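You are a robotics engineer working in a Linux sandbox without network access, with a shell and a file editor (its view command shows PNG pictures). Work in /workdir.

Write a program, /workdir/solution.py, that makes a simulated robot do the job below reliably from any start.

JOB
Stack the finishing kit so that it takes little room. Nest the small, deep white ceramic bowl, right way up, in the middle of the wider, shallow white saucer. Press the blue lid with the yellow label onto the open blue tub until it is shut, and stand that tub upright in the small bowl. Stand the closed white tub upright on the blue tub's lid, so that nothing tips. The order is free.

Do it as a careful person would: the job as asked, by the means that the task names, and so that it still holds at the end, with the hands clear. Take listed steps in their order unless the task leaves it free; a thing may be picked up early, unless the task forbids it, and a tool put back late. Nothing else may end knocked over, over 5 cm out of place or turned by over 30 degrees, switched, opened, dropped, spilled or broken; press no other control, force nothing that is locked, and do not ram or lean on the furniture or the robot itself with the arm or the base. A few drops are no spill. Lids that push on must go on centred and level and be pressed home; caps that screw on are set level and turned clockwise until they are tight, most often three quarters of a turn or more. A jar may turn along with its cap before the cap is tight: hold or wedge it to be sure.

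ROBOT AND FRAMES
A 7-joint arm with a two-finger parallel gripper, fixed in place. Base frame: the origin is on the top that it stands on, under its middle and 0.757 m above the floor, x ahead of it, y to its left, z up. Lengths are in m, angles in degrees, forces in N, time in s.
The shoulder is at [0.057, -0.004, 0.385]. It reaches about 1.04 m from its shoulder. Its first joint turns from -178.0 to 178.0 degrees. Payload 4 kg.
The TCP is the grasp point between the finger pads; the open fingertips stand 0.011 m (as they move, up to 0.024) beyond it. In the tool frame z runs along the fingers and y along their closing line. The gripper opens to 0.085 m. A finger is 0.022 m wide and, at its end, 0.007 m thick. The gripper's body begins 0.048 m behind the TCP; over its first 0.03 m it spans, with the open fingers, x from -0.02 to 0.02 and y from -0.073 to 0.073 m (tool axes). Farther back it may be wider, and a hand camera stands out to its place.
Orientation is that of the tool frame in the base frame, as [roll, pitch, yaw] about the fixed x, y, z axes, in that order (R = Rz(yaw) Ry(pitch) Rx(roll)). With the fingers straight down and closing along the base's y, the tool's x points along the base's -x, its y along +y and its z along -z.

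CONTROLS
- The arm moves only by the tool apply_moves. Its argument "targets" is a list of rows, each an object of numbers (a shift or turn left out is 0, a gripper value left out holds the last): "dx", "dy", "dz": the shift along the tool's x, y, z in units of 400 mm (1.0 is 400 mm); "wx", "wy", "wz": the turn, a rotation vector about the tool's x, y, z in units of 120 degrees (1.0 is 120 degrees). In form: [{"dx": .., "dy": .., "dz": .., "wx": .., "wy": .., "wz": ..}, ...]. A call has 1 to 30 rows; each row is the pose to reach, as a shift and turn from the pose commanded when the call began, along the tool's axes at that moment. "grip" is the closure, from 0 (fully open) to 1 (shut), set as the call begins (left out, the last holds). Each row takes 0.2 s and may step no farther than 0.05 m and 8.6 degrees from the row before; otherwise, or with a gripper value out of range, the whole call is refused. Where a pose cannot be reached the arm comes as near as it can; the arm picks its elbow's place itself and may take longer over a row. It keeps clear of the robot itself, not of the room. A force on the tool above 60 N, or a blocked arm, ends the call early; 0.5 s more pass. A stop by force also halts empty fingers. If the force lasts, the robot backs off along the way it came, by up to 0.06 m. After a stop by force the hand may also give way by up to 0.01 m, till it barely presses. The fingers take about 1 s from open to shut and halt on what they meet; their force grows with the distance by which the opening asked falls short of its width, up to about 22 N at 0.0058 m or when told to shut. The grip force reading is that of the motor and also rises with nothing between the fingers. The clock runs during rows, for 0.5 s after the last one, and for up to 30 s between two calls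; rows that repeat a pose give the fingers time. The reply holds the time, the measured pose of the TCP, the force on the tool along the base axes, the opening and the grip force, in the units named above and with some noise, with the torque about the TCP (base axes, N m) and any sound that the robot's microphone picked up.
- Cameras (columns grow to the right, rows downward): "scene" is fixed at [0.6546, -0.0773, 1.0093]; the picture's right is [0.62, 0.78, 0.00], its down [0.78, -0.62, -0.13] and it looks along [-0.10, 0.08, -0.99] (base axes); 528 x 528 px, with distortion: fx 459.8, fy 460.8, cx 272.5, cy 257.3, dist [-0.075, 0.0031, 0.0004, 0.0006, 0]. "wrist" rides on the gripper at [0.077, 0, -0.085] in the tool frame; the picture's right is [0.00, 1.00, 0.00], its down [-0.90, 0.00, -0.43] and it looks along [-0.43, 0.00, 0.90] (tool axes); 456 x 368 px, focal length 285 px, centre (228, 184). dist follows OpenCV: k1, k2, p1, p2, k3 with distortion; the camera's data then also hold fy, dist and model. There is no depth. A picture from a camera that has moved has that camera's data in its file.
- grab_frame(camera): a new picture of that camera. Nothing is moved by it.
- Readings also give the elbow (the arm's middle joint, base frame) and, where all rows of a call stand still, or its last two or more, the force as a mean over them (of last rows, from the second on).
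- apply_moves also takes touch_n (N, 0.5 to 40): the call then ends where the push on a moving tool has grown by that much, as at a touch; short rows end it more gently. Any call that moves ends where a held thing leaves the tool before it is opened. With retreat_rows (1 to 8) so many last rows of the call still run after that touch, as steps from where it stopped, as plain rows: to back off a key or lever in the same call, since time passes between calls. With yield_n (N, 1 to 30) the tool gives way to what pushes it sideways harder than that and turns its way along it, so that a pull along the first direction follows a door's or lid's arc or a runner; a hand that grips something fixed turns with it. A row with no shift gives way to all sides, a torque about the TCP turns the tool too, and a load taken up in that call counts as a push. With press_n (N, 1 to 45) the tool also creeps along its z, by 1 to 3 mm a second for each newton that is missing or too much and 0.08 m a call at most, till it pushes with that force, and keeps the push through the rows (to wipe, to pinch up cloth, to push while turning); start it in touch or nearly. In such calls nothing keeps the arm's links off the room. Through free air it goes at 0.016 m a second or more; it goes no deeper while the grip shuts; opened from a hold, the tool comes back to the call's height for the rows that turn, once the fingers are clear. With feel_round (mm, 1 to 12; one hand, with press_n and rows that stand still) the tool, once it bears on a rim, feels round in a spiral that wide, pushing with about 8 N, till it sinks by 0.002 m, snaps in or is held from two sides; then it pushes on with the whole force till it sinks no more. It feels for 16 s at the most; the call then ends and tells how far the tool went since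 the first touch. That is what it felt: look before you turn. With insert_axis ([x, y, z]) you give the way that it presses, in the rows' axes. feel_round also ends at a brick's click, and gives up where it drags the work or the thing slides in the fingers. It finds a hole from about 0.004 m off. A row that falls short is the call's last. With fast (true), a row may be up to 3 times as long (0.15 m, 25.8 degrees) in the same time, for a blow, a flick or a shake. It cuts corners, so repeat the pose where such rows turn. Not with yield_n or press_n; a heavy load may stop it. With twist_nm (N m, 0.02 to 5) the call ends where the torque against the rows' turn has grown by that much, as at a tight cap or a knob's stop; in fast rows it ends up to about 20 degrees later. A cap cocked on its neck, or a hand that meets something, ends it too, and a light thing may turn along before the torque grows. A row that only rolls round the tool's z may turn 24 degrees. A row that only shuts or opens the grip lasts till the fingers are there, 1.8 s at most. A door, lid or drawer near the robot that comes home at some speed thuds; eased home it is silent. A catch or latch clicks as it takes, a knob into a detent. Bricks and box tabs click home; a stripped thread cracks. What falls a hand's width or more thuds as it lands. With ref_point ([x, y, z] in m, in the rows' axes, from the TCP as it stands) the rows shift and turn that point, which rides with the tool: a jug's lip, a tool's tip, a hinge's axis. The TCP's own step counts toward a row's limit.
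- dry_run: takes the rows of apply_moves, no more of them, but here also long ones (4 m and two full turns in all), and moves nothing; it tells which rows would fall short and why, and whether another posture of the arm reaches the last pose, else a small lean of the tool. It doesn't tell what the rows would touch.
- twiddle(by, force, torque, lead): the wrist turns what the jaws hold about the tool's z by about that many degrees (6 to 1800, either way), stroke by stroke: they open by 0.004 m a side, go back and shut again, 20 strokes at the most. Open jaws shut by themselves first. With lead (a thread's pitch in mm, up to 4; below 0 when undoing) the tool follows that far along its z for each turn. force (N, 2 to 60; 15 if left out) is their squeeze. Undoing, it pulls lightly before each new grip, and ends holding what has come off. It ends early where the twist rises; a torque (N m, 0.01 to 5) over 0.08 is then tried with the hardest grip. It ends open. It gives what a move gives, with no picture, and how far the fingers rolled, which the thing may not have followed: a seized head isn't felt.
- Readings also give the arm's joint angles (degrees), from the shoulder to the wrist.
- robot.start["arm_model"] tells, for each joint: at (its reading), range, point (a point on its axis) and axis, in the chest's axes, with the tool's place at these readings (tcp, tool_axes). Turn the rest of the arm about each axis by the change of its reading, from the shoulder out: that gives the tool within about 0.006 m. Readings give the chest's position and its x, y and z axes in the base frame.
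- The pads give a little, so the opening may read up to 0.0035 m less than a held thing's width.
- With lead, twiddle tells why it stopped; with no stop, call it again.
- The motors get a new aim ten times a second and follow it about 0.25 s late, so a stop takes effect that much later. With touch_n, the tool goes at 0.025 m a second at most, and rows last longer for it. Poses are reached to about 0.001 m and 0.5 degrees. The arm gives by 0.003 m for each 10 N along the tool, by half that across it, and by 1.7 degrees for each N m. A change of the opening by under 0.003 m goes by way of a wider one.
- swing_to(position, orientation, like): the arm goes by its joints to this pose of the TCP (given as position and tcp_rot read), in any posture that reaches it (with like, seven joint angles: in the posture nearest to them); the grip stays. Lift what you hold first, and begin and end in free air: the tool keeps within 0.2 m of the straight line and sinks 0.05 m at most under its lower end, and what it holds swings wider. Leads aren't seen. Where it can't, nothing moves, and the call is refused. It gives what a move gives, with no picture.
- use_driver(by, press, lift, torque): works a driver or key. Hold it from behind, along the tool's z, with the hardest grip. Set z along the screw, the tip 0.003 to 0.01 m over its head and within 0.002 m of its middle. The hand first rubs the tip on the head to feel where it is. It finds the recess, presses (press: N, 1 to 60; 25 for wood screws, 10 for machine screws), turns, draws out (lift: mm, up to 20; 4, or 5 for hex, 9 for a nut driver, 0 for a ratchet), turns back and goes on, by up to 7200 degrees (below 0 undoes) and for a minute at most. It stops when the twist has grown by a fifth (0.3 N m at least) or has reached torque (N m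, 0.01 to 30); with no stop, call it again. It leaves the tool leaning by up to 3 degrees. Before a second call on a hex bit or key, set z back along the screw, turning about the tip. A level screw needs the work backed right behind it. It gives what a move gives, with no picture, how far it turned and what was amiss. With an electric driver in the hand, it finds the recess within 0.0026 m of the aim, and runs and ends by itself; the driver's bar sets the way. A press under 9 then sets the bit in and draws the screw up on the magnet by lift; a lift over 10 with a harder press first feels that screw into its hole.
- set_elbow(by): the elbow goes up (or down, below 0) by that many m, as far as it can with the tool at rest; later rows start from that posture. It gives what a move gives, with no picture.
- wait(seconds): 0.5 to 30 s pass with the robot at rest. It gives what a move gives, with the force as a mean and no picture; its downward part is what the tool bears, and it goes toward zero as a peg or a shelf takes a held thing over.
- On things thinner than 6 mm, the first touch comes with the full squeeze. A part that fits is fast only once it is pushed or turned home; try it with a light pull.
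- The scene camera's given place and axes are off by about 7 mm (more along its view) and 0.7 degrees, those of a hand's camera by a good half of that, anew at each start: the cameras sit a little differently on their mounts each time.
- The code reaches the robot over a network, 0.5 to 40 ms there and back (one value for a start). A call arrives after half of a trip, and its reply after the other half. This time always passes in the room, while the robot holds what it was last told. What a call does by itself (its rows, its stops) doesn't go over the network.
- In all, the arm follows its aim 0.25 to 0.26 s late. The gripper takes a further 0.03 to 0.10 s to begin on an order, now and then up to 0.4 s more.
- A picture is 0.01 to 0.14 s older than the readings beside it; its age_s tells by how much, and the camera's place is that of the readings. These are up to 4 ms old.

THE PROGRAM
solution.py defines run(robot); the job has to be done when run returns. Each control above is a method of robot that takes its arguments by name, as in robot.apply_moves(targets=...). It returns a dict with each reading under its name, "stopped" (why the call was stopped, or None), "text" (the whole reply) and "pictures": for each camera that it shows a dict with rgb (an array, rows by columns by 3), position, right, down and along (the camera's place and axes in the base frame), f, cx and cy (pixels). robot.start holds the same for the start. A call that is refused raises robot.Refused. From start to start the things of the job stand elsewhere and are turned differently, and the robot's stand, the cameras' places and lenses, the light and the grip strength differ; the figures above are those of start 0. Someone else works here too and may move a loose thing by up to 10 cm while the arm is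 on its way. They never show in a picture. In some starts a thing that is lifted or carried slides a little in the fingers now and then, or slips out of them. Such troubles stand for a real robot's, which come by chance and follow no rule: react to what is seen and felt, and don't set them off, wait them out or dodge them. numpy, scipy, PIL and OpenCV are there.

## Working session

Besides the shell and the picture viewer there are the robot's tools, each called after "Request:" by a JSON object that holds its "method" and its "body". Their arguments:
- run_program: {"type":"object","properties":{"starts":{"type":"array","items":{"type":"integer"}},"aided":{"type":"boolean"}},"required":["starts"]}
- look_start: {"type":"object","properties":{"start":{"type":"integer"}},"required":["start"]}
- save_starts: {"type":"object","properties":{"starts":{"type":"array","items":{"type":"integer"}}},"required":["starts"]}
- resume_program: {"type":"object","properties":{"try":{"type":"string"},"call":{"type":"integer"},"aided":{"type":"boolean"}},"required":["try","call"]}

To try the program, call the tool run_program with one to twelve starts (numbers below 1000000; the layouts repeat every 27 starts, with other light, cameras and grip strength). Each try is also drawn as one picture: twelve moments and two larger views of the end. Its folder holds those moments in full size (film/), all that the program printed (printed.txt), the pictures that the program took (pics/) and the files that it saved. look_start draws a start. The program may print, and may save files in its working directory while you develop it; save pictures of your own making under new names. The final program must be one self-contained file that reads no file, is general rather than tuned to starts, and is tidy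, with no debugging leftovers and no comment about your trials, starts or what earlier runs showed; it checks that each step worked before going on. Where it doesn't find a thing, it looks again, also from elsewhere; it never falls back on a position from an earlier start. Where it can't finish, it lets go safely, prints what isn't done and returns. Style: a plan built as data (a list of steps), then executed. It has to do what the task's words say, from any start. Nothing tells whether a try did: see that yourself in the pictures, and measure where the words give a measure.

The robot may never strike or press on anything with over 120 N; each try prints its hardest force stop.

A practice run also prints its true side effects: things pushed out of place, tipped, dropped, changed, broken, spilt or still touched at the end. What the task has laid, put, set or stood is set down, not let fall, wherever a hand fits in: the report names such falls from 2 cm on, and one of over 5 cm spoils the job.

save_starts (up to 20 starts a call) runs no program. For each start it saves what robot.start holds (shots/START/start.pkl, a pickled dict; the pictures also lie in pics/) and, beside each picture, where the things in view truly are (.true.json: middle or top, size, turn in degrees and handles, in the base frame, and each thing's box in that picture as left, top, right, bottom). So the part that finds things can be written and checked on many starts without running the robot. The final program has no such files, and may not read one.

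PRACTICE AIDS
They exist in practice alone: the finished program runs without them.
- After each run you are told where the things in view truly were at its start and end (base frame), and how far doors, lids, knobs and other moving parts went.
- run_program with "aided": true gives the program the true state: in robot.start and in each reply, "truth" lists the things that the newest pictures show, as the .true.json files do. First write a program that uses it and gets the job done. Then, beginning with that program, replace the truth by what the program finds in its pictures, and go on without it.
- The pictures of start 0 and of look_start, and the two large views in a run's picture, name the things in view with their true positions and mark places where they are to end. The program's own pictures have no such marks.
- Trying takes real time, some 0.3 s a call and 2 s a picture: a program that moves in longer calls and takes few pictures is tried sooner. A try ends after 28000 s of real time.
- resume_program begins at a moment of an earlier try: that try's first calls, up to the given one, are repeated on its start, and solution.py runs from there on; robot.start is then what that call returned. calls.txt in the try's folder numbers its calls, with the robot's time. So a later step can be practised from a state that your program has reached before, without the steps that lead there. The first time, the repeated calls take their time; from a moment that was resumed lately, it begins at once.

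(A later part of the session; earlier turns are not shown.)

```bash
cd /workdir && sed -n 1,520p core.py
```

```text
"""Stacks the finishing kit: bowl in saucer, lid on blue tub, blue tub in bowl, white tub on top.

Lengths are in m, angles in degrees and forces in N, in the robot's base frame unless said otherwise.
"""
import contextlib
import itertools
from dataclasses import dataclass, replace

import cv2
import numpy as np
from scipy import ndimage
from scipy.optimize import least_squares
from scipy.spatial.transform import Rotation

UP = np.array([0.0, 0.0, 1.0])
AROUND = np.array([[np.cos(a), np.sin(a), 0.0] for a in np.radians(np.arange(0, 360, 5))])


class Setback(Exception):
    """A step went wrong in a way that a fresh attempt may put right."""


class Impasse(Exception):
    """The job cannot go on."""


# ---------------------------------------------------------------- geometry

def turn(axis, degrees):
    return Rotation.from_euler(axis, degrees, degrees=True).as_matrix()


def unit(vector):
    return vector / np.linalg.norm(vector)


def apart(a, b):
    """Level distance between two points."""
    return float(np.hypot(a[0] - b[0], a[1] - b[1]))


def heading_of(vector):
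    return float(np.degrees(np.arctan2(vector[1], vector[0])))


class Pose:
    """A frame: its origin p and its axes as the columns of R."""

    def __init__(self, p, R=np.eye(3)):
        self.p, self.R = np.array(p, float), np.array(R, float)

    def __matmul__(self, other):
        return Pose(self.carry(other.p), self.R @ other.R)

    def carry(self, points):
        return points @ self.R.T + self.p

    def inverse(self):
        return Pose(-self.R.T @ self.p, self.R.T)

    def shifted(self, shift):
        return Pose(self.p + shift, self.R)

    def nudged(self, change):
        """This frame shifted by change[:3] and turned by the rotation vector change[3:], in its own axes."""
        return self @ Pose(change[:3], Rotation.from_rotvec(change[3:]).as_matrix())

    def headed(self, heading):
        """This frame turned about its own z until its x points toward that heading."""
        z = self.R[:, 2]
        y = unit(np.cross(z, turn("z", heading)[:, 0]))
        return Pose(self.p, np.column_stack([np.cross(y, z), y, z]))

    def twist_to(self, other):
        return Rotation.from_matrix(self.R.T @ other.R).as_rotvec(degrees=True)

    def toward(self, other, share):
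        twist = Rotation.from_rotvec(share * self.twist_to(other), degrees=True)
        return Pose(self.p + share * (other.p - self.p), self.R @ twist.as_matrix())

    @property
    def tilt(self):
        return float(np.degrees(np.arccos(np.clip(self.R[2, 2], -1, 1))))


# ---------------------------------------------------------------- the parts of the kit

# Shades are mixes of a pixel's (lightness, blue over red, green over red), as logarithms relative to the bench's wood.
WHITE, BLUE = (1.0, 0.5, 0.0), (0.0, 1.0, 0.0)
# Hues are its (blue over green, green over red) in the same terms.
CHINA, IVORY, YELLOW, AMBER, NAVY = (0.33, 0.24), (0.28, 0.21), (-0.16, 0.12), (-0.19, -0.12), (0.70, 0.50)


@dataclass(frozen=True)
class Edge:
    """The outline of a ring (one height) or of a drum (its bottom and top), and how a shade steps outward over it."""
    radius: float
    heights: tuple
    shade: tuple
    step: float
    wall: int = 0  # +1 or -1: an outer or inner wall of the same colour hides a ring where that wall is in view

    @property
    def points(self):
        return np.vstack([self.radius * AROUND + height * UP for height in self.heights])


@dataclass(frozen=True)
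class Part:
    """A round part of the kit. Its own frame stands in the middle of its foot."""
    name: str
    radius: float
    height: float
    edges: tuple  # the first one is used in the search
    face: tuple  # the hue that shows within that edge
    body: tuple = ()  # the drum under its lid, which shows well only when it is toppled
    skin: tuple = ()  # the hue that it then shows

    @property
    def hull(self):
        return np.vstack([self.radius * AROUND[::3], self.radius * AROUND[::3] + self.height * UP])

    @property
    def drums(self):
        return [edge for edge in self.edges + self.body if len(edge.heights) == 2]

    def middle(self, pose):
        return pose.carry(self.height / 2 * UP)

    def lowest(self, pose):
        return float(pose.carry(np.vstack([0 * UP] + [drum.points for drum in self.drums]))[:, 2].min())


def lid_edges(foot):
    """The rim of the yellow label and the outline of the blue lid, with the lid's foot at that height."""
    return Edge(0.0175, (foot + 0.0094,), BLUE, 0.60), Edge(0.0233, (foot, foot + 0.008), BLUE, -0.45)


SAUCER = Part("saucer", 0.055, 0.024, (Edge(0.0545, (0.024,), WHITE, -0.35),), CHINA)
BOWL = Part("small bowl", 0.0425, 0.030, (Edge(0.0426, (0.0293,), WHITE, -0.30),), CHINA)
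OPEN_TUB = Part("open blue tub", 0.020, 0.021,
                (Edge(0.0182, (0.0205,), BLUE, 0.30, -1), Edge(0.0203, (0.0205,), BLUE, -0.25, +1)), AMBER)
LID = Part("blue lid", 0.024, 0.010, lid_edges(0.0), YELLOW, skin=NAVY)
SHUT_TUB = Part("shut blue tub", 0.024, 0.025, lid_edges(0.015), YELLOW,
                body=(Edge(0.020, (0.001, 0.015), BLUE, -0.45),), skin=NAVY)
WHITE_TUB = Part("white tub", 0.024, 0.031, (Edge(0.0234, (0.021, 0.029), WHITE, -0.40),), IVORY,
                 body=(Edge(0.020, (0.001, 0.021), WHITE, -0.40),), skin=IVORY)
KIT = (LID, OPEN_TUB, BOWL, SAUCER, WHITE_TUB)


# ---------------------------------------------------------------- the hand

FULL_OPENING = 0.0852
CAMERA = Pose([0.077, 0.0, -0.085], turn("y", -25.5) @ turn("z", 90))


def hand_axes(heading, lean):
    """Fingers down, leaning toward the heading, with the camera on the upper side."""
    return turn("z", heading) @ turn("y", -lean) @ turn("x", 180)


def fingertip(opening):
    """How far the fingertips stand beyond the TCP; they swing on links as they close."""
    return np.sqrt(0.05715 ** 2 - (opening / 2 - 0.006) ** 2) - 0.0328


def hand_boxes(opening):
    """The hand as boxes in the tool frame, each as its x, y and z range; the fingers come first."""
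    tip, pad = fingertip(opening), opening / 2
    finger = [((-0.011, 0.011), (pad, pad + 0.007), (tip - 0.038, tip)),
              ((-0.011, 0.011), (pad, pad + 0.014), (tip - 0.040, tip - 0.007)),
              ((-0.019, 0.019), (pad, pad + 0.020), (tip - 0.056, tip - 0.038)),
              ((-0.016, 0.016), (pad, pad + 0.034), (tip - 0.075, tip - 0.046))]
    mirrored = [(x, (-y[1], -y[0]), z) for x, y, z in finger]
    body = [((-0.020, 0.020), (-0.072, 0.072), (-0.095, -0.055)),
            ((-0.056, -0.030), (-0.024, 0.024), (-0.122, -0.084)),
            ((0.060, 0.099), (-0.016, 0.016), (-0.120, -0.084)),
            ((-0.038, 0.038), (-0.038, 0.038), (-0.150, -0.104)),
            ((-0.046, 0.080), (-0.050, 0.050), (-0.175, -0.137)),
            ((-0.046, 0.046), (-0.046, 0.046), (-0.330, -0.175))]
    return finger + mirrored + body


def hand_points(opening):
    """Points along the edges of the hand's boxes."""
    points = []
    for box in hand_boxes(opening):
        for axis in range(3):
            spans = list(box)
            spans[axis] = np.linspace(*box[axis], 2 + int(np.ptp(box[axis]) / 0.012))
            points += itertools.product(*spans)
    return np.array(points)


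@dataclass(frozen=True)
class Grip:
    """How the pads take hold of a part: across its middle, or on a rim whose wall slopes outward."""
    depth: float  # how far they reach below its top
    band: float  # the height of the band that they bear on
    width: float  # the opening when it is held
    wide: float  # the opening with which they come
    rim: float = 0.0
    slope: float = 0.0
    sway: float = 1.0  # by how many degrees it may be expected to tilt between the pads

    @property
    def slippage(self):
        """How freely a held part may seem to slide and tilt; it slides down far sooner than aside."""
        return dict(drift=0.0003 * self.sway, play=0.004, lean=self.sway, blur=0)

    def poses(self, part, lean):
        """The tool's poses in the part's own frame that centre the pads on it at that lean."""
        axes, tip = hand_axes(0, lean), fingertip(self.width)
        across, along = np.meshgrid(np.linspace(-0.011, 0.011, 45), np.linspace(tip - 0.0375, tip, 76))
        pad = np.outer(across, axes[:, 0]) + np.outer(along, axes[:, 2])
        top = pad[:, 2].min() + self.depth
        bearing = pad[(pad[:, 2] < top) & (pad[:, 2] > top - self.band)]
        tool = Pose([-bearing[:, 0].mean(), 0, -top], axes)
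        return [Pose([0, side * self.rim, part.height], turn("x", -side * self.slope)) @ tool
                for side in ((1, -1) if self.rim else (1,))]


# ---------------------------------------------------------------- pictures

WOOD = (-0.45, -0.25)  # the hue of the bench's top without a colour cast
PALEST_WOOD = -0.28  # anything with more blue over green than this is the floor


def colour_logs(rgb):
    red, green, blue = np.log(rgb.astype(np.float32) + 6).transpose(2, 0, 1)
    return np.dstack([(red + green + blue) / 3, blue - red, green - red])


def wood_colour(rgb):
    """The colour of the bench's wood under the camera's colour cast, and the share of the picture that has it."""
    logs = colour_logs(rgb)[::2, ::2].reshape(-1, 3)
    hues, hue = np.column_stack([logs[:, 1] - logs[:, 2], logs[:, 2]]), np.array(WOOD)
    for latitude in (0.17, 0.14, 0.11, 0.09, 0.09):
        alike = (logs[:, 0] > 3.3) & (np.linalg.norm(hues - hue, axis=1) < latitude) & (hues[:, 0] < PALEST_WOOD)
        if not alike.any():
            return np.array([4.5, sum(WOOD), WOOD[1]]), 0.0
        hue = np.median(hues[alike], axis=0)
    return np.median(logs[alike], axis=0), alike.mean()


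class Picture:
    """One picture with its camera, and a mask of what the hand hides in it."""

    def __init__(self, data, wood, mount=np.zeros(6)):
        self.wood, self.colours = wood, (colour_logs(data["rgb"]) - wood).astype(np.float32)
        axes = Rotation.from_matrix(np.column_stack([data["right"], data["down"], data["along"]]))
        self.nominal = Pose(data["position"], axes.as_matrix())
        self.camera = self.nominal.nudged(mount)
        self.focal = np.array([data["f"], data.get("fy", data["f"])])
        self.middle = np.array([data["cx"], data["cy"]]) - 0.5
        self.distortion = data.get("dist", np.zeros(5))
        self.clear = np.ones(self.colours.shape[:2], np.float32)

    def project(self, points, camera=None):
        local = (camera or self.camera).inverse().carry(points)
        depth = np.maximum(local[..., 2], 0.005)
        x, y = np.clip(local[..., 0] / depth, -1.8, 1.8), np.clip(local[..., 1] / depth, -1.8, 1.8)
        k1, k2, p1, p2, k3 = self.distortion
        rr = x * x + y * y
        gain = np.maximum(1 + rr * (k1 + rr * (k2 + rr * k3)), 0.7)
        bent = [x * gain + 2 * p1 * x * y + p2 * (rr + 2 * x * x), y * gain + 2 * p2 * x * y + p1 * (rr + 2 * y * y)]
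        return np.stack(bent, axis=-1) * self.focal + self.middle

    def hide(self, points):
        """Masks the convex body that these points span."""
        hull = cv2.convexHull(np.round(self.project(points)).astype(np.int32))
        cv2.fillConvexPoly(self.clear, hull, 0)

    def hide_fingers(self, tool, opening):
        for box in hand_boxes(opening)[:8]:
            self.hide(tool.carry(np.array(list(itertools.product(*box)))))
        self.clear[-14:] = 0  # the palm

    def sample(self, pixels):
        """The colours at a grid of pixels, and which of them are in clear view."""
        pixels = pixels.astype(np.float32)
        colours = cv2.remap(self.colours, pixels, None, cv2.INTER_CUBIC, borderMode=cv2.BORDER_REPLICATE)
        return colours, cv2.remap(self.clear, pixels, None, cv2.INTER_LINEAR) > 0.99

    def shows(self, points):
        """Which of some points lie well inside the part of the picture that is in clear view."""
        inner = ndimage.minimum_filter(self.clear, 21, mode="constant")
        return ndimage.map_coordinates(inner, self.project(points).T[::-1], order=0) > 0

    def grain(self, height):
        """The length that a pixel spans on a level plane at that height."""
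        return (self.camera.p[2] - height) / max(-self.camera.R[2, 2], 0.6) / self.focal[0]

    def level_grid(self, height, cell, heading=0.0):
        """A square grid on a level plane, around the place where the camera's axis meets it."""
        axis = self.camera.R[:, 2]
        middle = self.camera.p + axis * (self.camera.p[2] - height) / max(-axis[2], 0.6)
        half = 0.55 * len(self.clear[0]) * self.grain(height)
        u, v = np.meshgrid(*[np.arange(-half, half, cell)] * 2)
        return np.dstack([u, v, 0 * u]) @ turn("z", heading).T + [middle[0], middle[1], height]


# ---------------------------------------------------------------- finding and measuring round parts

TOPPLED = 25  # the tilt from which a part has to be turned upright before it can be used


@dataclass
class Sighting:
    """Where a part was seen, and how much of its edge bore that out."""
    pose: Pose
    support: float  # the share of the edge in view that was found
    in_view: float  # the share of the edge that was in view


def ring_match(shade, seen, radius):
    """For each cell, how much of a circle of that radius around it has the shade stepping outward by one."""
    shade = cv2.GaussianBlur(shade, (0, 0), 0.6)
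    slope_x, slope_y = (cv2.Sobel(shade, cv2.CV_32F, *order, scale=0.4) for order in ((1, 0), (0, 1)))
    found, in_view = np.zeros_like(shade), np.zeros_like(shade)
    for x, y, _ in AROUND[::2]:
        step = np.clip(x * slope_x + y * slope_y - 0.7 * np.abs(x * slope_y - y * slope_x), 0, 1) * seen
        shift = np.float32([[1, 0, -x * radius], [0, 1, -y * radius]])
        found += cv2.warpAffine(step, shift, shade.shape[::-1])
        in_view += cv2.warpAffine(seen, shift, shade.shape[::-1])
    return found / np.maximum(in_view, 0.6 * len(AROUND[::2]))


def hue_match(colours, wood, hue, latitude=1.0):
    """For each cell, how like a hue its colour is; glare clips the red, so bright things may look greener."""
    lightness, blue, green = colours.transpose(2, 0, 1)
    glare = np.clip(0.5 * (lightness + wood[0] - 4.9), 0, 0.15)
    greener = green - hue[1] - np.clip(green - hue[1], 0, glare)
    return np.exp(-np.maximum(np.hypot((blue - green - hue[0]) / 0.14, greener / 0.06) / latitude - 1, 0))


def candidates(picture, part, foot_height):
    """The likeliest places of an upright part in a picture, as (score, foot), the best first."""
    edge = part.edges[0]
    radius, rise = edge.radius, edge.heights[-1]
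    if picture.camera.p[2] < foot_height + rise + 0.04:
        return []
    cell = max(picture.grain(foot_height + rise), radius / 22)
    grid = picture.level_grid(foot_height + rise, cell)
    colours, clear = picture.sample(picture.project(grid))
    seen = cv2.erode(clear.astype(np.float32), np.ones((3, 3)))
    size = (2 * int(0.55 * radius / cell) + 1,) * 2
    faces = cv2.blur(colours * seen[..., None], size) / (cv2.blur(seen, size)[..., None] + 1e-3)
    score = ring_match(colours @ np.float32(edge.shade) / edge.step, seen, radius / cell)
    score *= hue_match(faces, picture.wood, part.face)
    peaks = np.argwhere((score == ndimage.maximum_filter(score, size)) & (score > 0.2))
    ranked = sorted(peaks, key=lambda peak: -score[tuple(peak)])[:3]
    return [(float(score[tuple(peak)]), grid[tuple(peak)] - rise * UP) for peak in ranked]


def blocked(drum, points, eye):
    """Which of the lines of sight through some points pass through a drum as well."""
    rays = points - eye
    ends = np.sort([(height - eye[2]) / (rays[:, 2] + 1e-9) for height in drum.heights], axis=0)
    nearest = np.clip(-rays[:, :2] @ eye[:2] / np.sum(rays[:, :2] ** 2, axis=1), *ends)
    return np.linalg.norm(eye[:2] + nearest[:, None] * rays[:, :2], axis=1) < drum.radius + 0.0005


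def outline(part, edge, eye):
    """The points of an edge that show to an eye, and the edge's direction at each, all in the part's own frame."""
    points, along = edge.points, np.tile(np.cross(UP, AROUND), (len(edge.heights), 1))
    facing = AROUND @ eye - edge.radius
    if len(edge.heights) == 1:
        shows = (edge.wall * facing < 0.1 * eye[2]) & (unit(eye - edge.heights[0] * UP)[2] > 0.3)
        return points[shows], along[shows]
    bottom, top = edge.heights
    shows = np.r_[(facing > 0) != (eye[2] < bottom), (facing > 0) != (eye[2] > top)]
    flanks = [edge.radius * outward + height * UP for outward in AROUND[(facing > 0) != np.roll(facing > 0, 1)]
              for height in np.arange(bottom + 0.001, top, 0.002) if abs(unit(eye)[2]) < 0.8]
    points, along = np.vstack([points[shows], *flanks]), np.vstack([along[shows], *[UP] * len(flanks)])
    for other in part.drums:
        if other is not edge:
            clear = ~blocked(other, points, eye)
            points, along = points[clear], along[clear]
    return points, along


def trace(picture, part, pose, reach):
    """Looks for a part's edges within reach (pixels) of where the pose puts them.

    Gives, for each spot found, its point on the part, its pixel, the pixel direction across the edge and the edge's
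    number, and then how many spots were in view and how many were looked for.
    """
    spots, in_view, wanted = [np.zeros((0, 8))], 0, 0
    offsets = np.arange(-reach - 1, reach + 1.01, 0.25)
    for number, edge in enumerate(part.edges + (part.body if pose.tilt > TOPPLED else ())):
        points, along = outline(part, edge, pose.inverse().carry(picture.camera.p))
        if len(points) == 0:
            continue
        pixels, middle = (picture.project(pose.carry(where)) for where in (points, np.mean(edge.heights) * UP))
        across = (picture.project(pose.carry(points + 1e-4 * along)) - pixels) @ [[0, 1], [-1, 0]]
        across /= np.copysign(np.linalg.norm(across, axis=1), np.sum(across * (pixels - middle), axis=1))[:, None]
        colours, clear = picture.sample(pixels[:, None] + offsets[:, None] * across[:, None])
        shade = colours @ np.float32(edge.shade) / edge.step
        steps = ndimage.gaussian_filter1d(shade[:, 8:] - shade[:, :-8], 1.5, axis=1)
        best = np.argmax(np.minimum(steps, 1.5 + 0.2 * steps) - 0.3 * (offsets[4:-4] / reach) ** 2, axis=1)
        best = np.clip(best, 1, steps.shape[1] - 2)
        before, peak, after = (steps[np.arange(len(best)), best + k] for k in (-1, 0, 1))
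        fine = np.clip(0.5 * (after - before) / np.maximum(2 * peak - before - after, 1e-6), -3, 3)
        place = pixels + (offsets[4:-4][best] + 0.25 * fine)[:, None] * across
        visible = clear[:, len(offsets) // 2 - 6:len(offsets) // 2 + 7].all(axis=1)
        found = visible & (peak > 0.3) & (np.abs(fine) < 3)
        spots.append(np.column_stack([points, place, across, np.full(len(points), number)])[found])
        in_view, wanted = in_view + visible.sum(), wanted + len(points)
    return np.vstack(spots), in_view, max(wanted, 1)


def misses(picture, spots, pose, swells, camera=None):
    """By how many pixels a pose misses each traced spot, if blur shifts each edge by its swell."""
    offsets = picture.project(pose.carry(spots[:, :3]), camera) - spots[:, 3:5]
    return np.sum(offsets * spots[:, 5:7], axis=1) + swells[spots[:, 7].astype(int)]


def soften(missed):
    """Lessens the weight of spots that were traced on something else."""
    return 0.5 * np.arcsinh(missed / 0.5)


def measure(pictures, part, guess, drift=0.05, play=0.0, lean=0.0, blur=0.3):
    """Fits a part's edges in some pictures.

    Drift, play and lean tell how unsure its place, height and tilt are, and blur by how many pixels edges may swell.
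    """
    spread = np.array([drift, drift, play, np.radians(lean), np.radians(lean)]) + 1e-5

    def posed(values):
        return guess.nudged(np.r_[values[:5] * spread, 0])

    def missed(values):
        pose, swells = posed(values), 4 * blur * np.tanh(values[5:] / 4)
        return [misses(picture, spots, pose, swells) for picture, (spots, _, _) in zip(pictures, traces)]

    def errors(values):
        return np.r_[soften(np.concatenate(missed(values))), values]

    values = np.zeros(5 + len(part.edges + part.body))
    for reach in (6, 3, 2):
        traces = [trace(picture, part, posed(values), reach) for picture in pictures]
        values = least_squares(errors, values, x_scale="jac", max_nfev=30).x
    shares = [(np.sum(np.abs(miss) < 0.6 + 0.0004 / picture.grain(guess.p[2])) / max(in_view, 1), in_view / wanted)
              for picture, miss, (_, in_view, wanted) in zip(pictures, missed(values), traces)]
    return Sighting(posed(values), *np.min(shares, axis=0))


def search(picture, part, foot_heights):
    """First guesses at the pose of an upright part that may stand anywhere in a picture, at one of those heights."""
    for height in dict.fromkeys(foot_heights):
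        yield from (Pose(foot) for score, foot in candidates(picture, part, height)[:2] if score > 0.35)


def tipped(part, guess):
    """Guesses with the part tipped to each side about the middle of its top."""
    top = Pose(part.height * UP)
    return [guess @ top.nudged(np.r_[0, 0, 0, np.radians(22) * axis]) @ top.inverse() for axis in AROUND[::12]]


def toppled(picture, part, level):
    """Guesses at the pose of a part that may lie any way up, from how its outline would fit the patches of its hues."""
    cell, middle = 0.002, part.height / 2 * UP
    grid = picture.level_grid(level + part.height, cell)
    colours, clear = picture.sample(picture.project(grid))
    like = np.maximum(hue_match(colours, picture.wood, part.skin, 1.8), hue_match(colours, picture.wood, part.face))

    def placed(tilt, heading):
        axes, inside = turn("z", heading) @ turn("y", tilt), np.zeros((41, 41), np.float32)
        for drum in part.drums:
            shadow = ((drum.points - middle) @ axes.T)[:, :2] / cell + 20
            cv2.fillConvexPoly(inside, cv2.convexHull(np.round(shadow).astype(np.int32)), 1)
        around = cv2.dilate(inside, np.ones((5, 5))) - inside
        score = cv2.filter2D(like * clear, -1, inside / inside.sum() - around / around.sum())
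        return score.max(), Pose(grid.reshape(-1, 3)[score.argmax()] - axes @ middle, axes)

    for tilt in (180, 80, 45, 130):
        fits = [placed(tilt, heading) for heading in range(0, 360, 20 if tilt < 180 else 360)]
        yield from (pose for score, pose in sorted(fits, key=lambda fit: -fit[0])[:4] if score > 0.3)


def sight(pictures, part, guesses, floor=-np.inf, **unsure):
    """The best fit of a part above some floor that any of the guesses leads to, or an empty sighting."""
    best = Sighting(None, 0.5, 1.0)
    for guess in guesses:
        sighting = measure(pictures, part, guess, **unsure)
        if sighting.in_view > 0.33 and sighting.support > best.support and part.lowest(sighting.pose) > floor:
            best = sighting
        if best.support > 0.9:
            break
    return best


def fit_mount(pictures, part, poses):
    """Finds how the hand camera truly sits, from pictures of one upright part with its pose as seen in each.

    Gives the camera's shift and turn on its mount, the part's foot, and the worst picture's miss in pixels.
    """
    traces = [trace(picture, part, pose, 3)[0] for picture, pose in zip(pictures, poses)]
    spread = np.array([0.004, 0.004, 0.006] + [0.007] * 3)

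    def missed(values):
        return [misses(picture, spots, Pose(values[6:9]), swells, picture.nominal.nudged(values[:6]))
                for picture, spots, swells in zip(pictures, traces, values[9:].reshape(len(pictures), -1))]

    def errors(values):
        return np.r_[soften(np.concatenate(missed(values))), values[:6] / spread, values[9:] / 0.3]

    start = np.r_[np.zeros(6), poses[0].p, np.zeros(len(pictures) * len(part.edges))]
    values = least_squares(errors, start, x_scale="jac").x
    return values[:6], values[6:9], max(np.median(np.abs(miss)) for miss in missed(values))


# ---------------------------------------------------------------- what stands on the bench

def line_up(left, right, mask):
    """The right view, shifted up or down by the bit of a pixel that lets the bench's grain meet in both."""
    slopes = np.column_stack([cv2.Sobel(left, cv2.CV_32F, *order, scale=0.125)[mask] for order in ((1, 0), (0, 1))])
    shift = np.zeros(2)
```

```bash
cd /workdir && sed -n 520,930p core.py
```

```text
    shift = np.zeros(2)

    def shifted(x, y):
        return cv2.warpAffine(right, np.float32([[1, 0, x], [0, 1, y]]), right.shape[::-1], flags=cv2.INTER_CUBIC)

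    for _ in range(4):
        change = (shifted(*shift) - left)[mask]
        weighted = slopes.T / (1 + (change / 8) ** 2) / (1 + np.sum(slopes ** 2, axis=1) / 200)
        shift += np.linalg.solve(weighted @ slopes + np.eye(2), weighted @ change)
    return shifted(0, np.clip(shift[1], -1, 1))


def texture(picture, grid):
    """The fine pattern that a picture shows at a grid of points, and where that is in clear view."""
    colours, clear = picture.sample(picture.project(grid))
    view = cv2.GaussianBlur(colours[..., 0], (0, 0), 0.7)
    pattern = 600 * (view - cv2.GaussianBlur(view, (0, 0), 2.5))
    return pattern * clear, cv2.erode(clear.astype(np.uint8), np.ones((9, 9))) > 0


def stereo_points(left, witness, right, level):
    """Points on whatever shows in two pictures taken side by side, as far as a third from off their line agrees."""
    base = right.camera.p - left.camera.p
    cell, width = left.grain(level), np.hypot(*base[:2])
    grid = left.level_grid(level, cell, heading_of(base))
    (view, clear), (other, other_clear) = texture(left, grid), texture(right, grid)
    padded = [(np.pad(v, ((0, 0), (112, 48))) + 128).clip(0, 255).astype(np.uint8)
              for v in (view, line_up(view, other, clear & other_clear))]
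    matcher = cv2.StereoSGBM_create(-48, 160, 5, P1=300, P2=2000, disp12MaxDiff=1, preFilterCap=63, uniquenessRatio=20,
                                    mode=cv2.STEREO_SGBM_MODE_HH)
    sixteenths = matcher.compute(*padded)[:, 112:-48]
    shifts = np.maximum(sixteenths / 16, -6) * cell
    points = grid + (shifts / (width + shifts))[..., None] * (left.camera.p - grid)
    third = texture(witness, points)[0]
    likeness = cv2.blur(2 * view * third, (7, 7)) / (cv2.blur(view ** 2 + third ** 2, (7, 7)) + 1)
    rows, columns = np.indices(view.shape)
    good = clear & other_clear & other_clear[rows, np.clip(columns - sixteenths // 16, 0, len(grid) - 1)]
    good &= (likeness > 0.4) | (points[..., 2] < level + 0.01)
    return points[cv2.filterSpeckles(np.where(good, sixteenths, -800), -800, 70, 16)[0] > -96]


class Bench:
    """The level of the bench's top, and a map of how high things stand above it."""
    CELL, SIZE = 0.005, 560
    HALO = 0.02  # how far beyond its true outline a thing may show in the map

    def __init__(self):
        self.level = 0.0
        self.heights = np.zeros((self.SIZE, self.SIZE), np.float32)
        self.seen = np.zeros_like(self.heights)

    def cells(self, points):
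        return tuple(np.clip(points[..., :2] / self.CELL + self.SIZE / 2, 0, self.SIZE - 1).astype(int).T)

    def disc(self, middle, radius):
        rows, columns = (np.indices(self.heights.shape) + 0.5 - self.SIZE / 2) * self.CELL
        return np.hypot(rows - middle[0], columns - middle[1]) < radius

    def record(self, pictures):
        """Gives each well seen cell the height of its fourth highest point, but keeps tops that are out of view."""
        points = stereo_points(*pictures, self.level)
        cells = np.ravel_multi_index(self.cells(points), self.heights.shape)
        order = np.lexsort((-points[:, 2], cells))
        cells, first, count = np.unique(cells[order], return_index=True, return_counts=True)
        cells, tops = cells[count >= 6], points[order[first[count >= 6] + 3]]
        old_tops = np.column_stack([tops[:, :2], self.level + self.heights.flat[cells]])
        in_view = np.all([picture.shows(old_tops) for picture in pictures], axis=0)
        self.heights.flat[cells] = np.maximum(tops[:, 2] - self.level, np.where(in_view, 0, self.heights.flat[cells]))
        self.seen.flat[cells] = 1

    def unknown(self, points):
        """How much of the surroundings of some points has not been seen to be bench."""
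        return 1 - float(np.mean(cv2.blur(self.seen, (15, 15))[self.cells(points)]))

    def take(self, part, pose):
        """Notes that a part no longer stands there."""
        disc = self.disc(part.middle(pose), part.radius + 0.012)
        self.heights[disc] = np.minimum(self.heights[disc], max(part.lowest(pose) - self.level, 0))

    def ground(self, margin, without=()):
        """The map with everything grown sideways by the margin, leaving out some (middle, radius) discs."""
        heights = self.heights.copy()
        for middle, radius in without:
            heights[self.disc(middle, radius)] = 0
        size = 2 * round(margin / self.CELL) + 1
        return self.level + cv2.dilate(heights, cv2.getStructuringElement(cv2.MORPH_ELLIPSE, (size, size)))

    def gap(self, ground, points):
        """The least height of some points above a ground map."""
        return float(np.min(points[:, 2] - ground[self.cells(points)]))


# ---------------------------------------------------------------- the arm

UPPER_ARM, FOREARM, WRIST_TO_TCP = 0.4208, 0.3144, 0.3095
LEAST_SPAN, EASY_SPAN, FULL_SPAN = 0.27, 0.722, 0.7335  # from the shoulder to the wrist


class Arm:
    """Moves the tool and keeps track of the pose last commanded, from which all rows count."""

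    def __init__(self, robot, bench):
        self.robot, self.bench, self.state = robot, bench, robot.start
        self.aim = self.pose
        self.snapped = False
        points = np.array(robot.start["arm_model"]["point"])
        chest = Pose(robot.start["chest position"], np.transpose(robot.start["chest axes"]))
        self.shoulder = chest.carry(np.array([points[0, 0], points[0, 1], points[1, 2]]))

    @property
    def pose(self):
        return Pose(self.state["position"], turn("xyz", self.state["tcp_rot"]))

    @property
    def opening(self):
        return max(self.state["grip_width"], 0.0)

    @property
    def twisted(self):
        """Whether the elbow has wandered off to the side or the wrist has flipped."""
        angles = self.state["joint angles"]
        return abs(angles[2]) > 50 or angles[5] < 0

    def bearing(self, point):
        return heading_of(point - self.shoulder)

    def wrist(self, pose):
        """Where the wrist stands off the shoulder with the tool at that pose."""
        return pose.p - WRIST_TO_TCP * pose.R[:, 2] - self.shoulder

    def span(self, pose):
        return float(np.linalg.norm(self.wrist(pose)))

    def elbow(self, pose):
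        """The same for the elbow, when it is as high as it can be."""
        span, outward = self.span(pose), unit(self.wrist(pose))
        along = min((UPPER_ARM ** 2 - FOREARM ** 2 + span ** 2) / (2 * span), UPPER_ARM)
        return along * outward + np.sqrt(UPPER_ARM ** 2 - along ** 2) * unit(UP - outward[2] * outward)

    def bend(self, pose):
        """By how much the wrist is then bent."""
        return np.degrees(np.arccos(np.clip(unit(self.wrist(pose) - self.elbow(pose)) @ pose.R[:, 2], -1, 1)))

    def droop(self, pose):
        """How much more steeply than the forearm the tool then points down, as seen from the side."""
        outward = unit(self.wrist(pose) * [1, 1, 0])
        ways = np.array([self.wrist(pose) - self.elbow(pose), pose.R[:, 2]])
        forearm, tool = np.degrees(np.arctan2(ways @ outward, -ways[:, 2]))
        return forearm - tool

    def reaches(self, pose, limit=FULL_SPAN):
        """Whether the arm gets there with its elbow up and some room to spare in the wrist."""
        return LEAST_SPAN < self.span(pose) < limit and self.bend(pose) < 105

    def _send(self, poses, **options):
        rows = []
        for pose in poses:
            row = np.r_[self.aim.R.T @ (pose.p - self.aim.p) / 0.4, self.aim.twist_to(pose) / 120]
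            rows.append(dict(zip(("dx", "dy", "dz", "wx", "wy", "wz"), row.tolist())))
        self.state = self.robot.apply_moves(targets=rows, **options)
        self.aim = poses[-1]
        self.snapped |= any(line.startswith("heard") and "snap" in line for line in self.state["text"].splitlines())

    def _halt(self):
        self.aim = self.pose
        raise Setback(f"a move ended early ({self.state['stopped'] or 'out of reach'})")

    def follow(self, path, pace):
        """Runs along a chain of poses through free air, starting and ending softly; pace is the top step per row."""
        path = [self.aim] + path
        marks = np.cumsum([0] + [max(np.linalg.norm(b.p - a.p) / pace, np.linalg.norm(a.twist_to(b)) / 8, 1e-6)
                                 for a, b in zip(path, path[1:])])
        count = int(np.ceil(marks[-1] * np.pi / 2)) + 1
        shares = (1 - np.cos(np.pi * np.arange(1, count) / count)) / 2
        places = np.interp(shares * marks[-1], marks, np.arange(len(path)))
        poses = [path[int(place)].toward(path[int(place) + 1], place % 1) for place in places] + path[-1:] * 3
        # A wrist that passes through straight throws the elbow aside and down, so such moves go in short stages.
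        bends = [self.bend(pose) for pose in poses]
        stage = 6 if min(bends) < 30 and np.ptp(bends) > 20 else 30
        for first in range(0, len(poses), stage):
            self._send(poses[first:first + stage])
            if self.state["stopped"] or np.linalg.norm(self.pose.p - self.aim.p) > 0.012:
                self._halt()
            sag = self.shoulder[2] + self.elbow(self.aim)[2] - self.state["elbow"][2]
            if stage < 30 and sag > 0.05:
                self.state = self.robot.set_elbow(by=float(sag))
        # A stop leaves the commanded pose only roughly known, so the readings pull it in bit by bit.
        self.aim = self.aim.toward(self.pose, 1.0 if np.linalg.norm(self.pose.p - self.aim.p) > 0.005 else 0.2)

    def route(self, goal, bow, ground, body, least_lift=0.0):
        """A way to a pose, bowed sideways by that much, that keeps some points of the tool frame above a ground map."""
        start = self.aim
        length = max(np.linalg.norm(goal.p - start.p), 0.003 * np.linalg.norm(start.twist_to(goal)))
        shares = np.linspace(0, 1, 2 + int(length / 0.01))
        aside = bow * np.cross(UP, goal.p - start.p)
        line = [self.in_span(start.toward(goal, share).shifted(aside * np.sin(np.pi * share))) for share in shares]
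        needs = np.array([max(-self.bench.gap(ground, pose.carry(body)), least_lift) for pose in line])
        needs[[0, -1]] = np.maximum(needs[[0, -1]], 0)
        lifts = np.max(needs - 0.8 * np.maximum(length * np.abs(shares[:, None] - shares) - 0.01, 0), axis=1)
        return [self.in_span(pose.shifted(lift * UP)) for pose, lift in zip(line, lifts)]

    def _take(self, route, pace):
        if route[0].p[2] > self.aim.p[2] + 0.008:
            self.rise(route[0].p[2] - self.aim.p[2])
        self.follow(route, pace)

    def travel(self, goal, margin=0.03):
        """Takes the empty hand to a pose, or above it, keeping that far above what stands on the bench."""
        self._take(self.route(goal, 0, self.bench.ground(0.015) + margin, hand_points(self.opening)), 0.04)

    def carry(self, goal, margin, load):
        """The same with a load, given as points of the tool frame: it stays low and goes around tall things."""
        ground, body = self.bench.ground(0.015) + margin, np.vstack([hand_points(self.opening), load])
        routes = {bow: self.route(goal, bow, ground, body, -np.inf) for bow in (0, -0.15, 0.15, -0.3, 0.3, -0.45, 0.45)}

        def cost(bow):
            track = np.array([pose.carry(load.mean(axis=0)) for pose in routes[bow]])
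            return track[:, 2].mean() + 0.03 * self.bench.unknown(track) + 0.01 * abs(bow)

        usable = [bow for bow in routes if bow == 0 or all(map(self.reaches, routes[bow]))]
        self._take(routes[min(usable, key=cost)], 0.025)

    def in_span(self, pose):
        """The pose, shifted toward the shoulder or away from it as far as the arm's span asks."""
        inward = unit((self.shoulder - pose.p) * [1, 1, 0])
        for _ in range(4):
            span = self.span(pose)
            pose = pose.shifted(inward * (span - np.clip(span, LEAST_SPAN + 1e-3, FULL_SPAN - 1e-4)))
        return pose

    def rise(self, height, pace=0.015, axis=UP):
        self.follow([self.in_span(self.aim.shifted(height * share * axis)) for share in (0.25, 0.5, 1)], pace)

    def stand_by(self, bearing):
        """Goes up, then by the joints to that bearing, ending with the elbow up and the wrist in mid-range."""
        goal = Pose(self.shoulder * [1, 1, 0] + turn("z", bearing) @ [0.5, 0, 0.38], hand_axes(bearing, 35))
        try:
            self.rise(max(goal.p[2] - self.aim.p[2], 0), 0.035)
        except Setback:
            if self.aim.p[2] < goal.p[2] - 0.09:
                raise
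        angles = Rotation.from_matrix(goal.R).as_euler("xyz", degrees=True)
        try:
            self.state = self.robot.swing_to(position=goal.p.tolist(), orientation=angles.tolist(),
                                             like=[bearing, 30, 0, 90, 0, 50, 0])
            self.aim = self.pose
        except self.robot.Refused:
            self.travel(goal)

    def lower(self, depth, force, pace=0.0025, axis=UP):
        """Goes down an axis by at most that depth and tells whether it met that force on the way."""
        start = self.aim
        count = int(np.clip(np.ceil(depth / pace), 1, 28))
        poses = [start.shifted(-axis * depth * (row + 1) / count) for row in range(count)]
        self._send(poses + poses[-1:] * 2, touch_n=force)
        if self.state["stopped"] and "held thing" in self.state["stopped"]:
            self._halt()
        if self.state["stopped"]:
            self.aim = start.shifted(axis * min((self.pose.p - start.p) @ axis, 0))
        return bool(self.state["stopped"])

    def grip(self, opening):
        if opening == 0 or abs(opening - self.opening) > 0.002:
            self._send([self.aim] * 5, grip=float(np.clip(1 - opening / FULL_OPENING, 0, 1)))
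            if self.state["stopped"]:
                self.aim = self.pose


# ---------------------------------------------------------------- looking

# Views for calibrating the hand camera: distance, lean, tilt to the side, roll, the lid's place in the picture.
CALIBRATION_VIEWS = ((0.18, -9, 0, 0, (0.0, -0.3)), (0.19, 0, 0, -80, (0.4, -0.2)), (0.20, 9, -35, 0, (-0.4, -0.2)),
                     (0.18, 45, 0, 0, (0.0, 0.1)), (0.20, 9, 35, 0, (0.4, -0.2)), (0.19, 0, 0, 80, (-0.4, -0.2)),
                     (0.29, 21, 0, 0, (0.0, -0.06)))
CALIBRATION_DROOP = 25  # with a straighter wrist, going from one view to the next would swing the elbow far aside
SURVEY_OFFSETS = ((0.0, 0.025, 0.0), (-0.02, 0.007, 0.0), (0.0, -0.025, 0.0))  # ahead, left, up
WIDE_SWING = 50  # from this change of bearing on, the arm goes by its joints
NEAR, FAR = 0.29, 0.42  # the distances from which to measure a part, and from which to search for it


class Lookout:
    """Finds the parts with the two cameras and remembers where each was last seen."""

    def __init__(self, robot, arm, bench):
        self.robot, self.arm, self.bench = robot, arm, bench
        self.mount, self.calibrated = np.zeros(6), False
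        self.woods, self.views, self.places, self.handled = {}, [], {}, set()
        scene = self.develop("scene", robot.start)
        self.work_area = scene.level_grid(bench.level, 0.02).mean(axis=(0, 1))
        self.hints = {part: self.scene_spots(scene, part)[:1] for part in KIT}

    def develop(self, camera, reply):
        data = reply["pictures"][camera]
        wood = wood_colour(data["rgb"])
        self.woods[camera] = max(wood, self.woods.get(camera, wood), key=lambda found: found[1])
        return Picture(data, self.woods[camera][0], self.mount if camera == "wrist" else np.zeros(6))

    def picture(self, camera="wrist"):
        picture = self.develop(camera, self.robot.grab_frame(camera=camera))
        if camera == "wrist":
            picture.hide_fingers(self.arm.pose, self.arm.opening)
        return picture

    def scene_spots(self, scene, part):
        """Where the scene camera may be showing a part, with a bias toward the work area, at which it is aimed."""
        found = candidates(scene, part, self.bench.level)
        return [foot for _, foot in sorted(found, key=lambda one: 0.6 * apart(one[1], self.work_area) - one[0])]

    def viewpoint(self, point, distance, lean=21, aside=0, roll=0, place=(0.0, -0.06), droop=-180):
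        """A tool pose from which the hand camera sees a point, leaning as near to the given lean as reach allows."""
        seen_at = CAMERA.carry(distance * unit(np.r_[place, 1]))
        for degrees in sorted(range(-9, 66, 3), key=lambda other: abs(other - lean)):
            axes = hand_axes(self.arm.bearing(point), degrees) @ turn("x", aside) @ turn("z", roll)
            pose = Pose(point - axes @ seen_at, axes)
            if self.arm.reaches(pose, EASY_SPAN - 0.005) and self.arm.droop(pose) > droop:
                return pose
        return None

    def survey(self, point, distance):
        """Takes three pictures above a point and maps what stands around it; tells whether it got there."""
        pose = self.viewpoint(point, distance)
        if pose is None:
            return False
        arm, bearing = self.arm, self.arm.bearing(point)
        stops = [pose.shifted(turn("z", bearing) @ offset) for offset in SURVEY_OFFSETS]
        try:
            if abs(bearing - arm.bearing(arm.aim.p)) < WIDE_SWING:
                arm.travel(stops[0])
            if abs(bearing - arm.bearing(arm.aim.p)) >= WIDE_SWING or arm.twisted:
                arm.stand_by(bearing)
                arm.travel(stops[0])
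            arm.grip(FULL_OPENING)
            lift = (arm.aim.p[2] - pose.p[2]) * UP
            self.views = [self.picture()]
            for stop in stops[1:]:
                arm.follow([stop.shifted(lift)], 0.02)
                self.views.append(self.picture())
        except Setback as setback:
            print(f"Looking from elsewhere: {setback}.")
            arm.stand_by(arm.bearing(self.work_area))
            return False
        self.bench.record(self.views)
        return True

    def spots(self, part):
        """Where to look for a part, the likeliest places first; only where it has been seen does the hand come near."""
        if part in self.places:
            last = self.places[part].p
            yield last, NEAR
        else:
            last = self.work_area
            yield from ((spot, FAR) for spot in self.hints[part])
        yield last, FAR
        bearing = self.arm.bearing(last)
        self.arm.stand_by(bearing - 60 * np.sign(bearing + 1e-3))
        yield from ((spot, FAR) for spot in self.scene_spots(self.picture("scene"), part))
        yield from ((last * [1, 1, 0] + 0.25 * outward, FAR) for outward in AROUND[::12])

    def recognise(self, part, foot_height):
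        """The pose of a part that shows in the last survey, be it upright, askew or toppled."""
        level, first = self.bench.level, self.views[0]
        floor = level - (0.008 if self.calibrated else 0.03)
        guesses = list(search(first, part, (foot_height, level)))
        remembered = [Pose(self.places[part].p)] if part in self.places else []
        further = itertools.chain(guesses, remembered, search(self.views[-1], part, [foot_height]))
        upright = sight(self.views, part, further, floor, play=0.004, lean=1.5)
        if upright.support < 0.9 and part in self.handled:
            others = itertools.chain(*(tipped(part, guess) for guess in guesses[:2]),
                                     toppled(first, part, level) if part.skin else ())
            askew = sight(self.views, part, others, floor, play=0.01, lean=10)
            if askew.support > max(upright.support + 0.05, 0.7) and askew.pose.tilt > 5:
                if askew.pose.tilt < 160 or part.lowest(askew.pose) > level + 0.004:
                    return askew.pose
                return measure(self.views, part, Pose([*askew.pose.p[:2], level + part.height], turn("x", 180))).pose
        if not upright.pose:
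            return None
        x, y, z = upright.pose.p
        return measure(self.views, part, Pose([x, y, z if z > level + 0.003 else level])).pose

    def locate(self, part):
        """Finds a part, measures it from straight above and maps its surroundings."""
        for spot, distance in self.spots(part):
            for _ in range(3):
                pose = self.survey(spot + part.height * UP, distance) and self.recognise(part, spot[2])
                if not pose:
                    break
                if apart(pose.p, spot) < 0.05 and distance == NEAR:
                    self.places[part] = pose
                    return pose
                spot, distance = pose.p, NEAR
        raise Impasse(f"the {part.name} was not found")

    def find_again(self, pictures, part):
        """The pose of a part if it shows in some pictures, at the height at which it was last seen."""
        was = self.places[part]
        unsure = dict(play=0.002, lean=2) if was.tilt > 5 else {}
        pose = sight(pictures, part, itertools.chain([was], search(pictures[0], part, [was.p[2]])), **unsure).pose
        self.places[part] = pose or was
        return pose

    def calibrate(self):
        """Finds how the hand camera sits on its mount, and the bench's level, by viewing the lid from several sides."""
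        foot = self.locate(LID).p
        pictures, poses = [], []
        for view in CALIBRATION_VIEWS:
            viewpoint = self.viewpoint(foot + LID.height * UP, *view, CALIBRATION_DROOP)
            if viewpoint is None:
                continue
            self.arm.travel(viewpoint)
            picture = self.picture()
            pose = sight([picture], LID, search(picture, LID, [foot[2]]), play=0.01).pose
```

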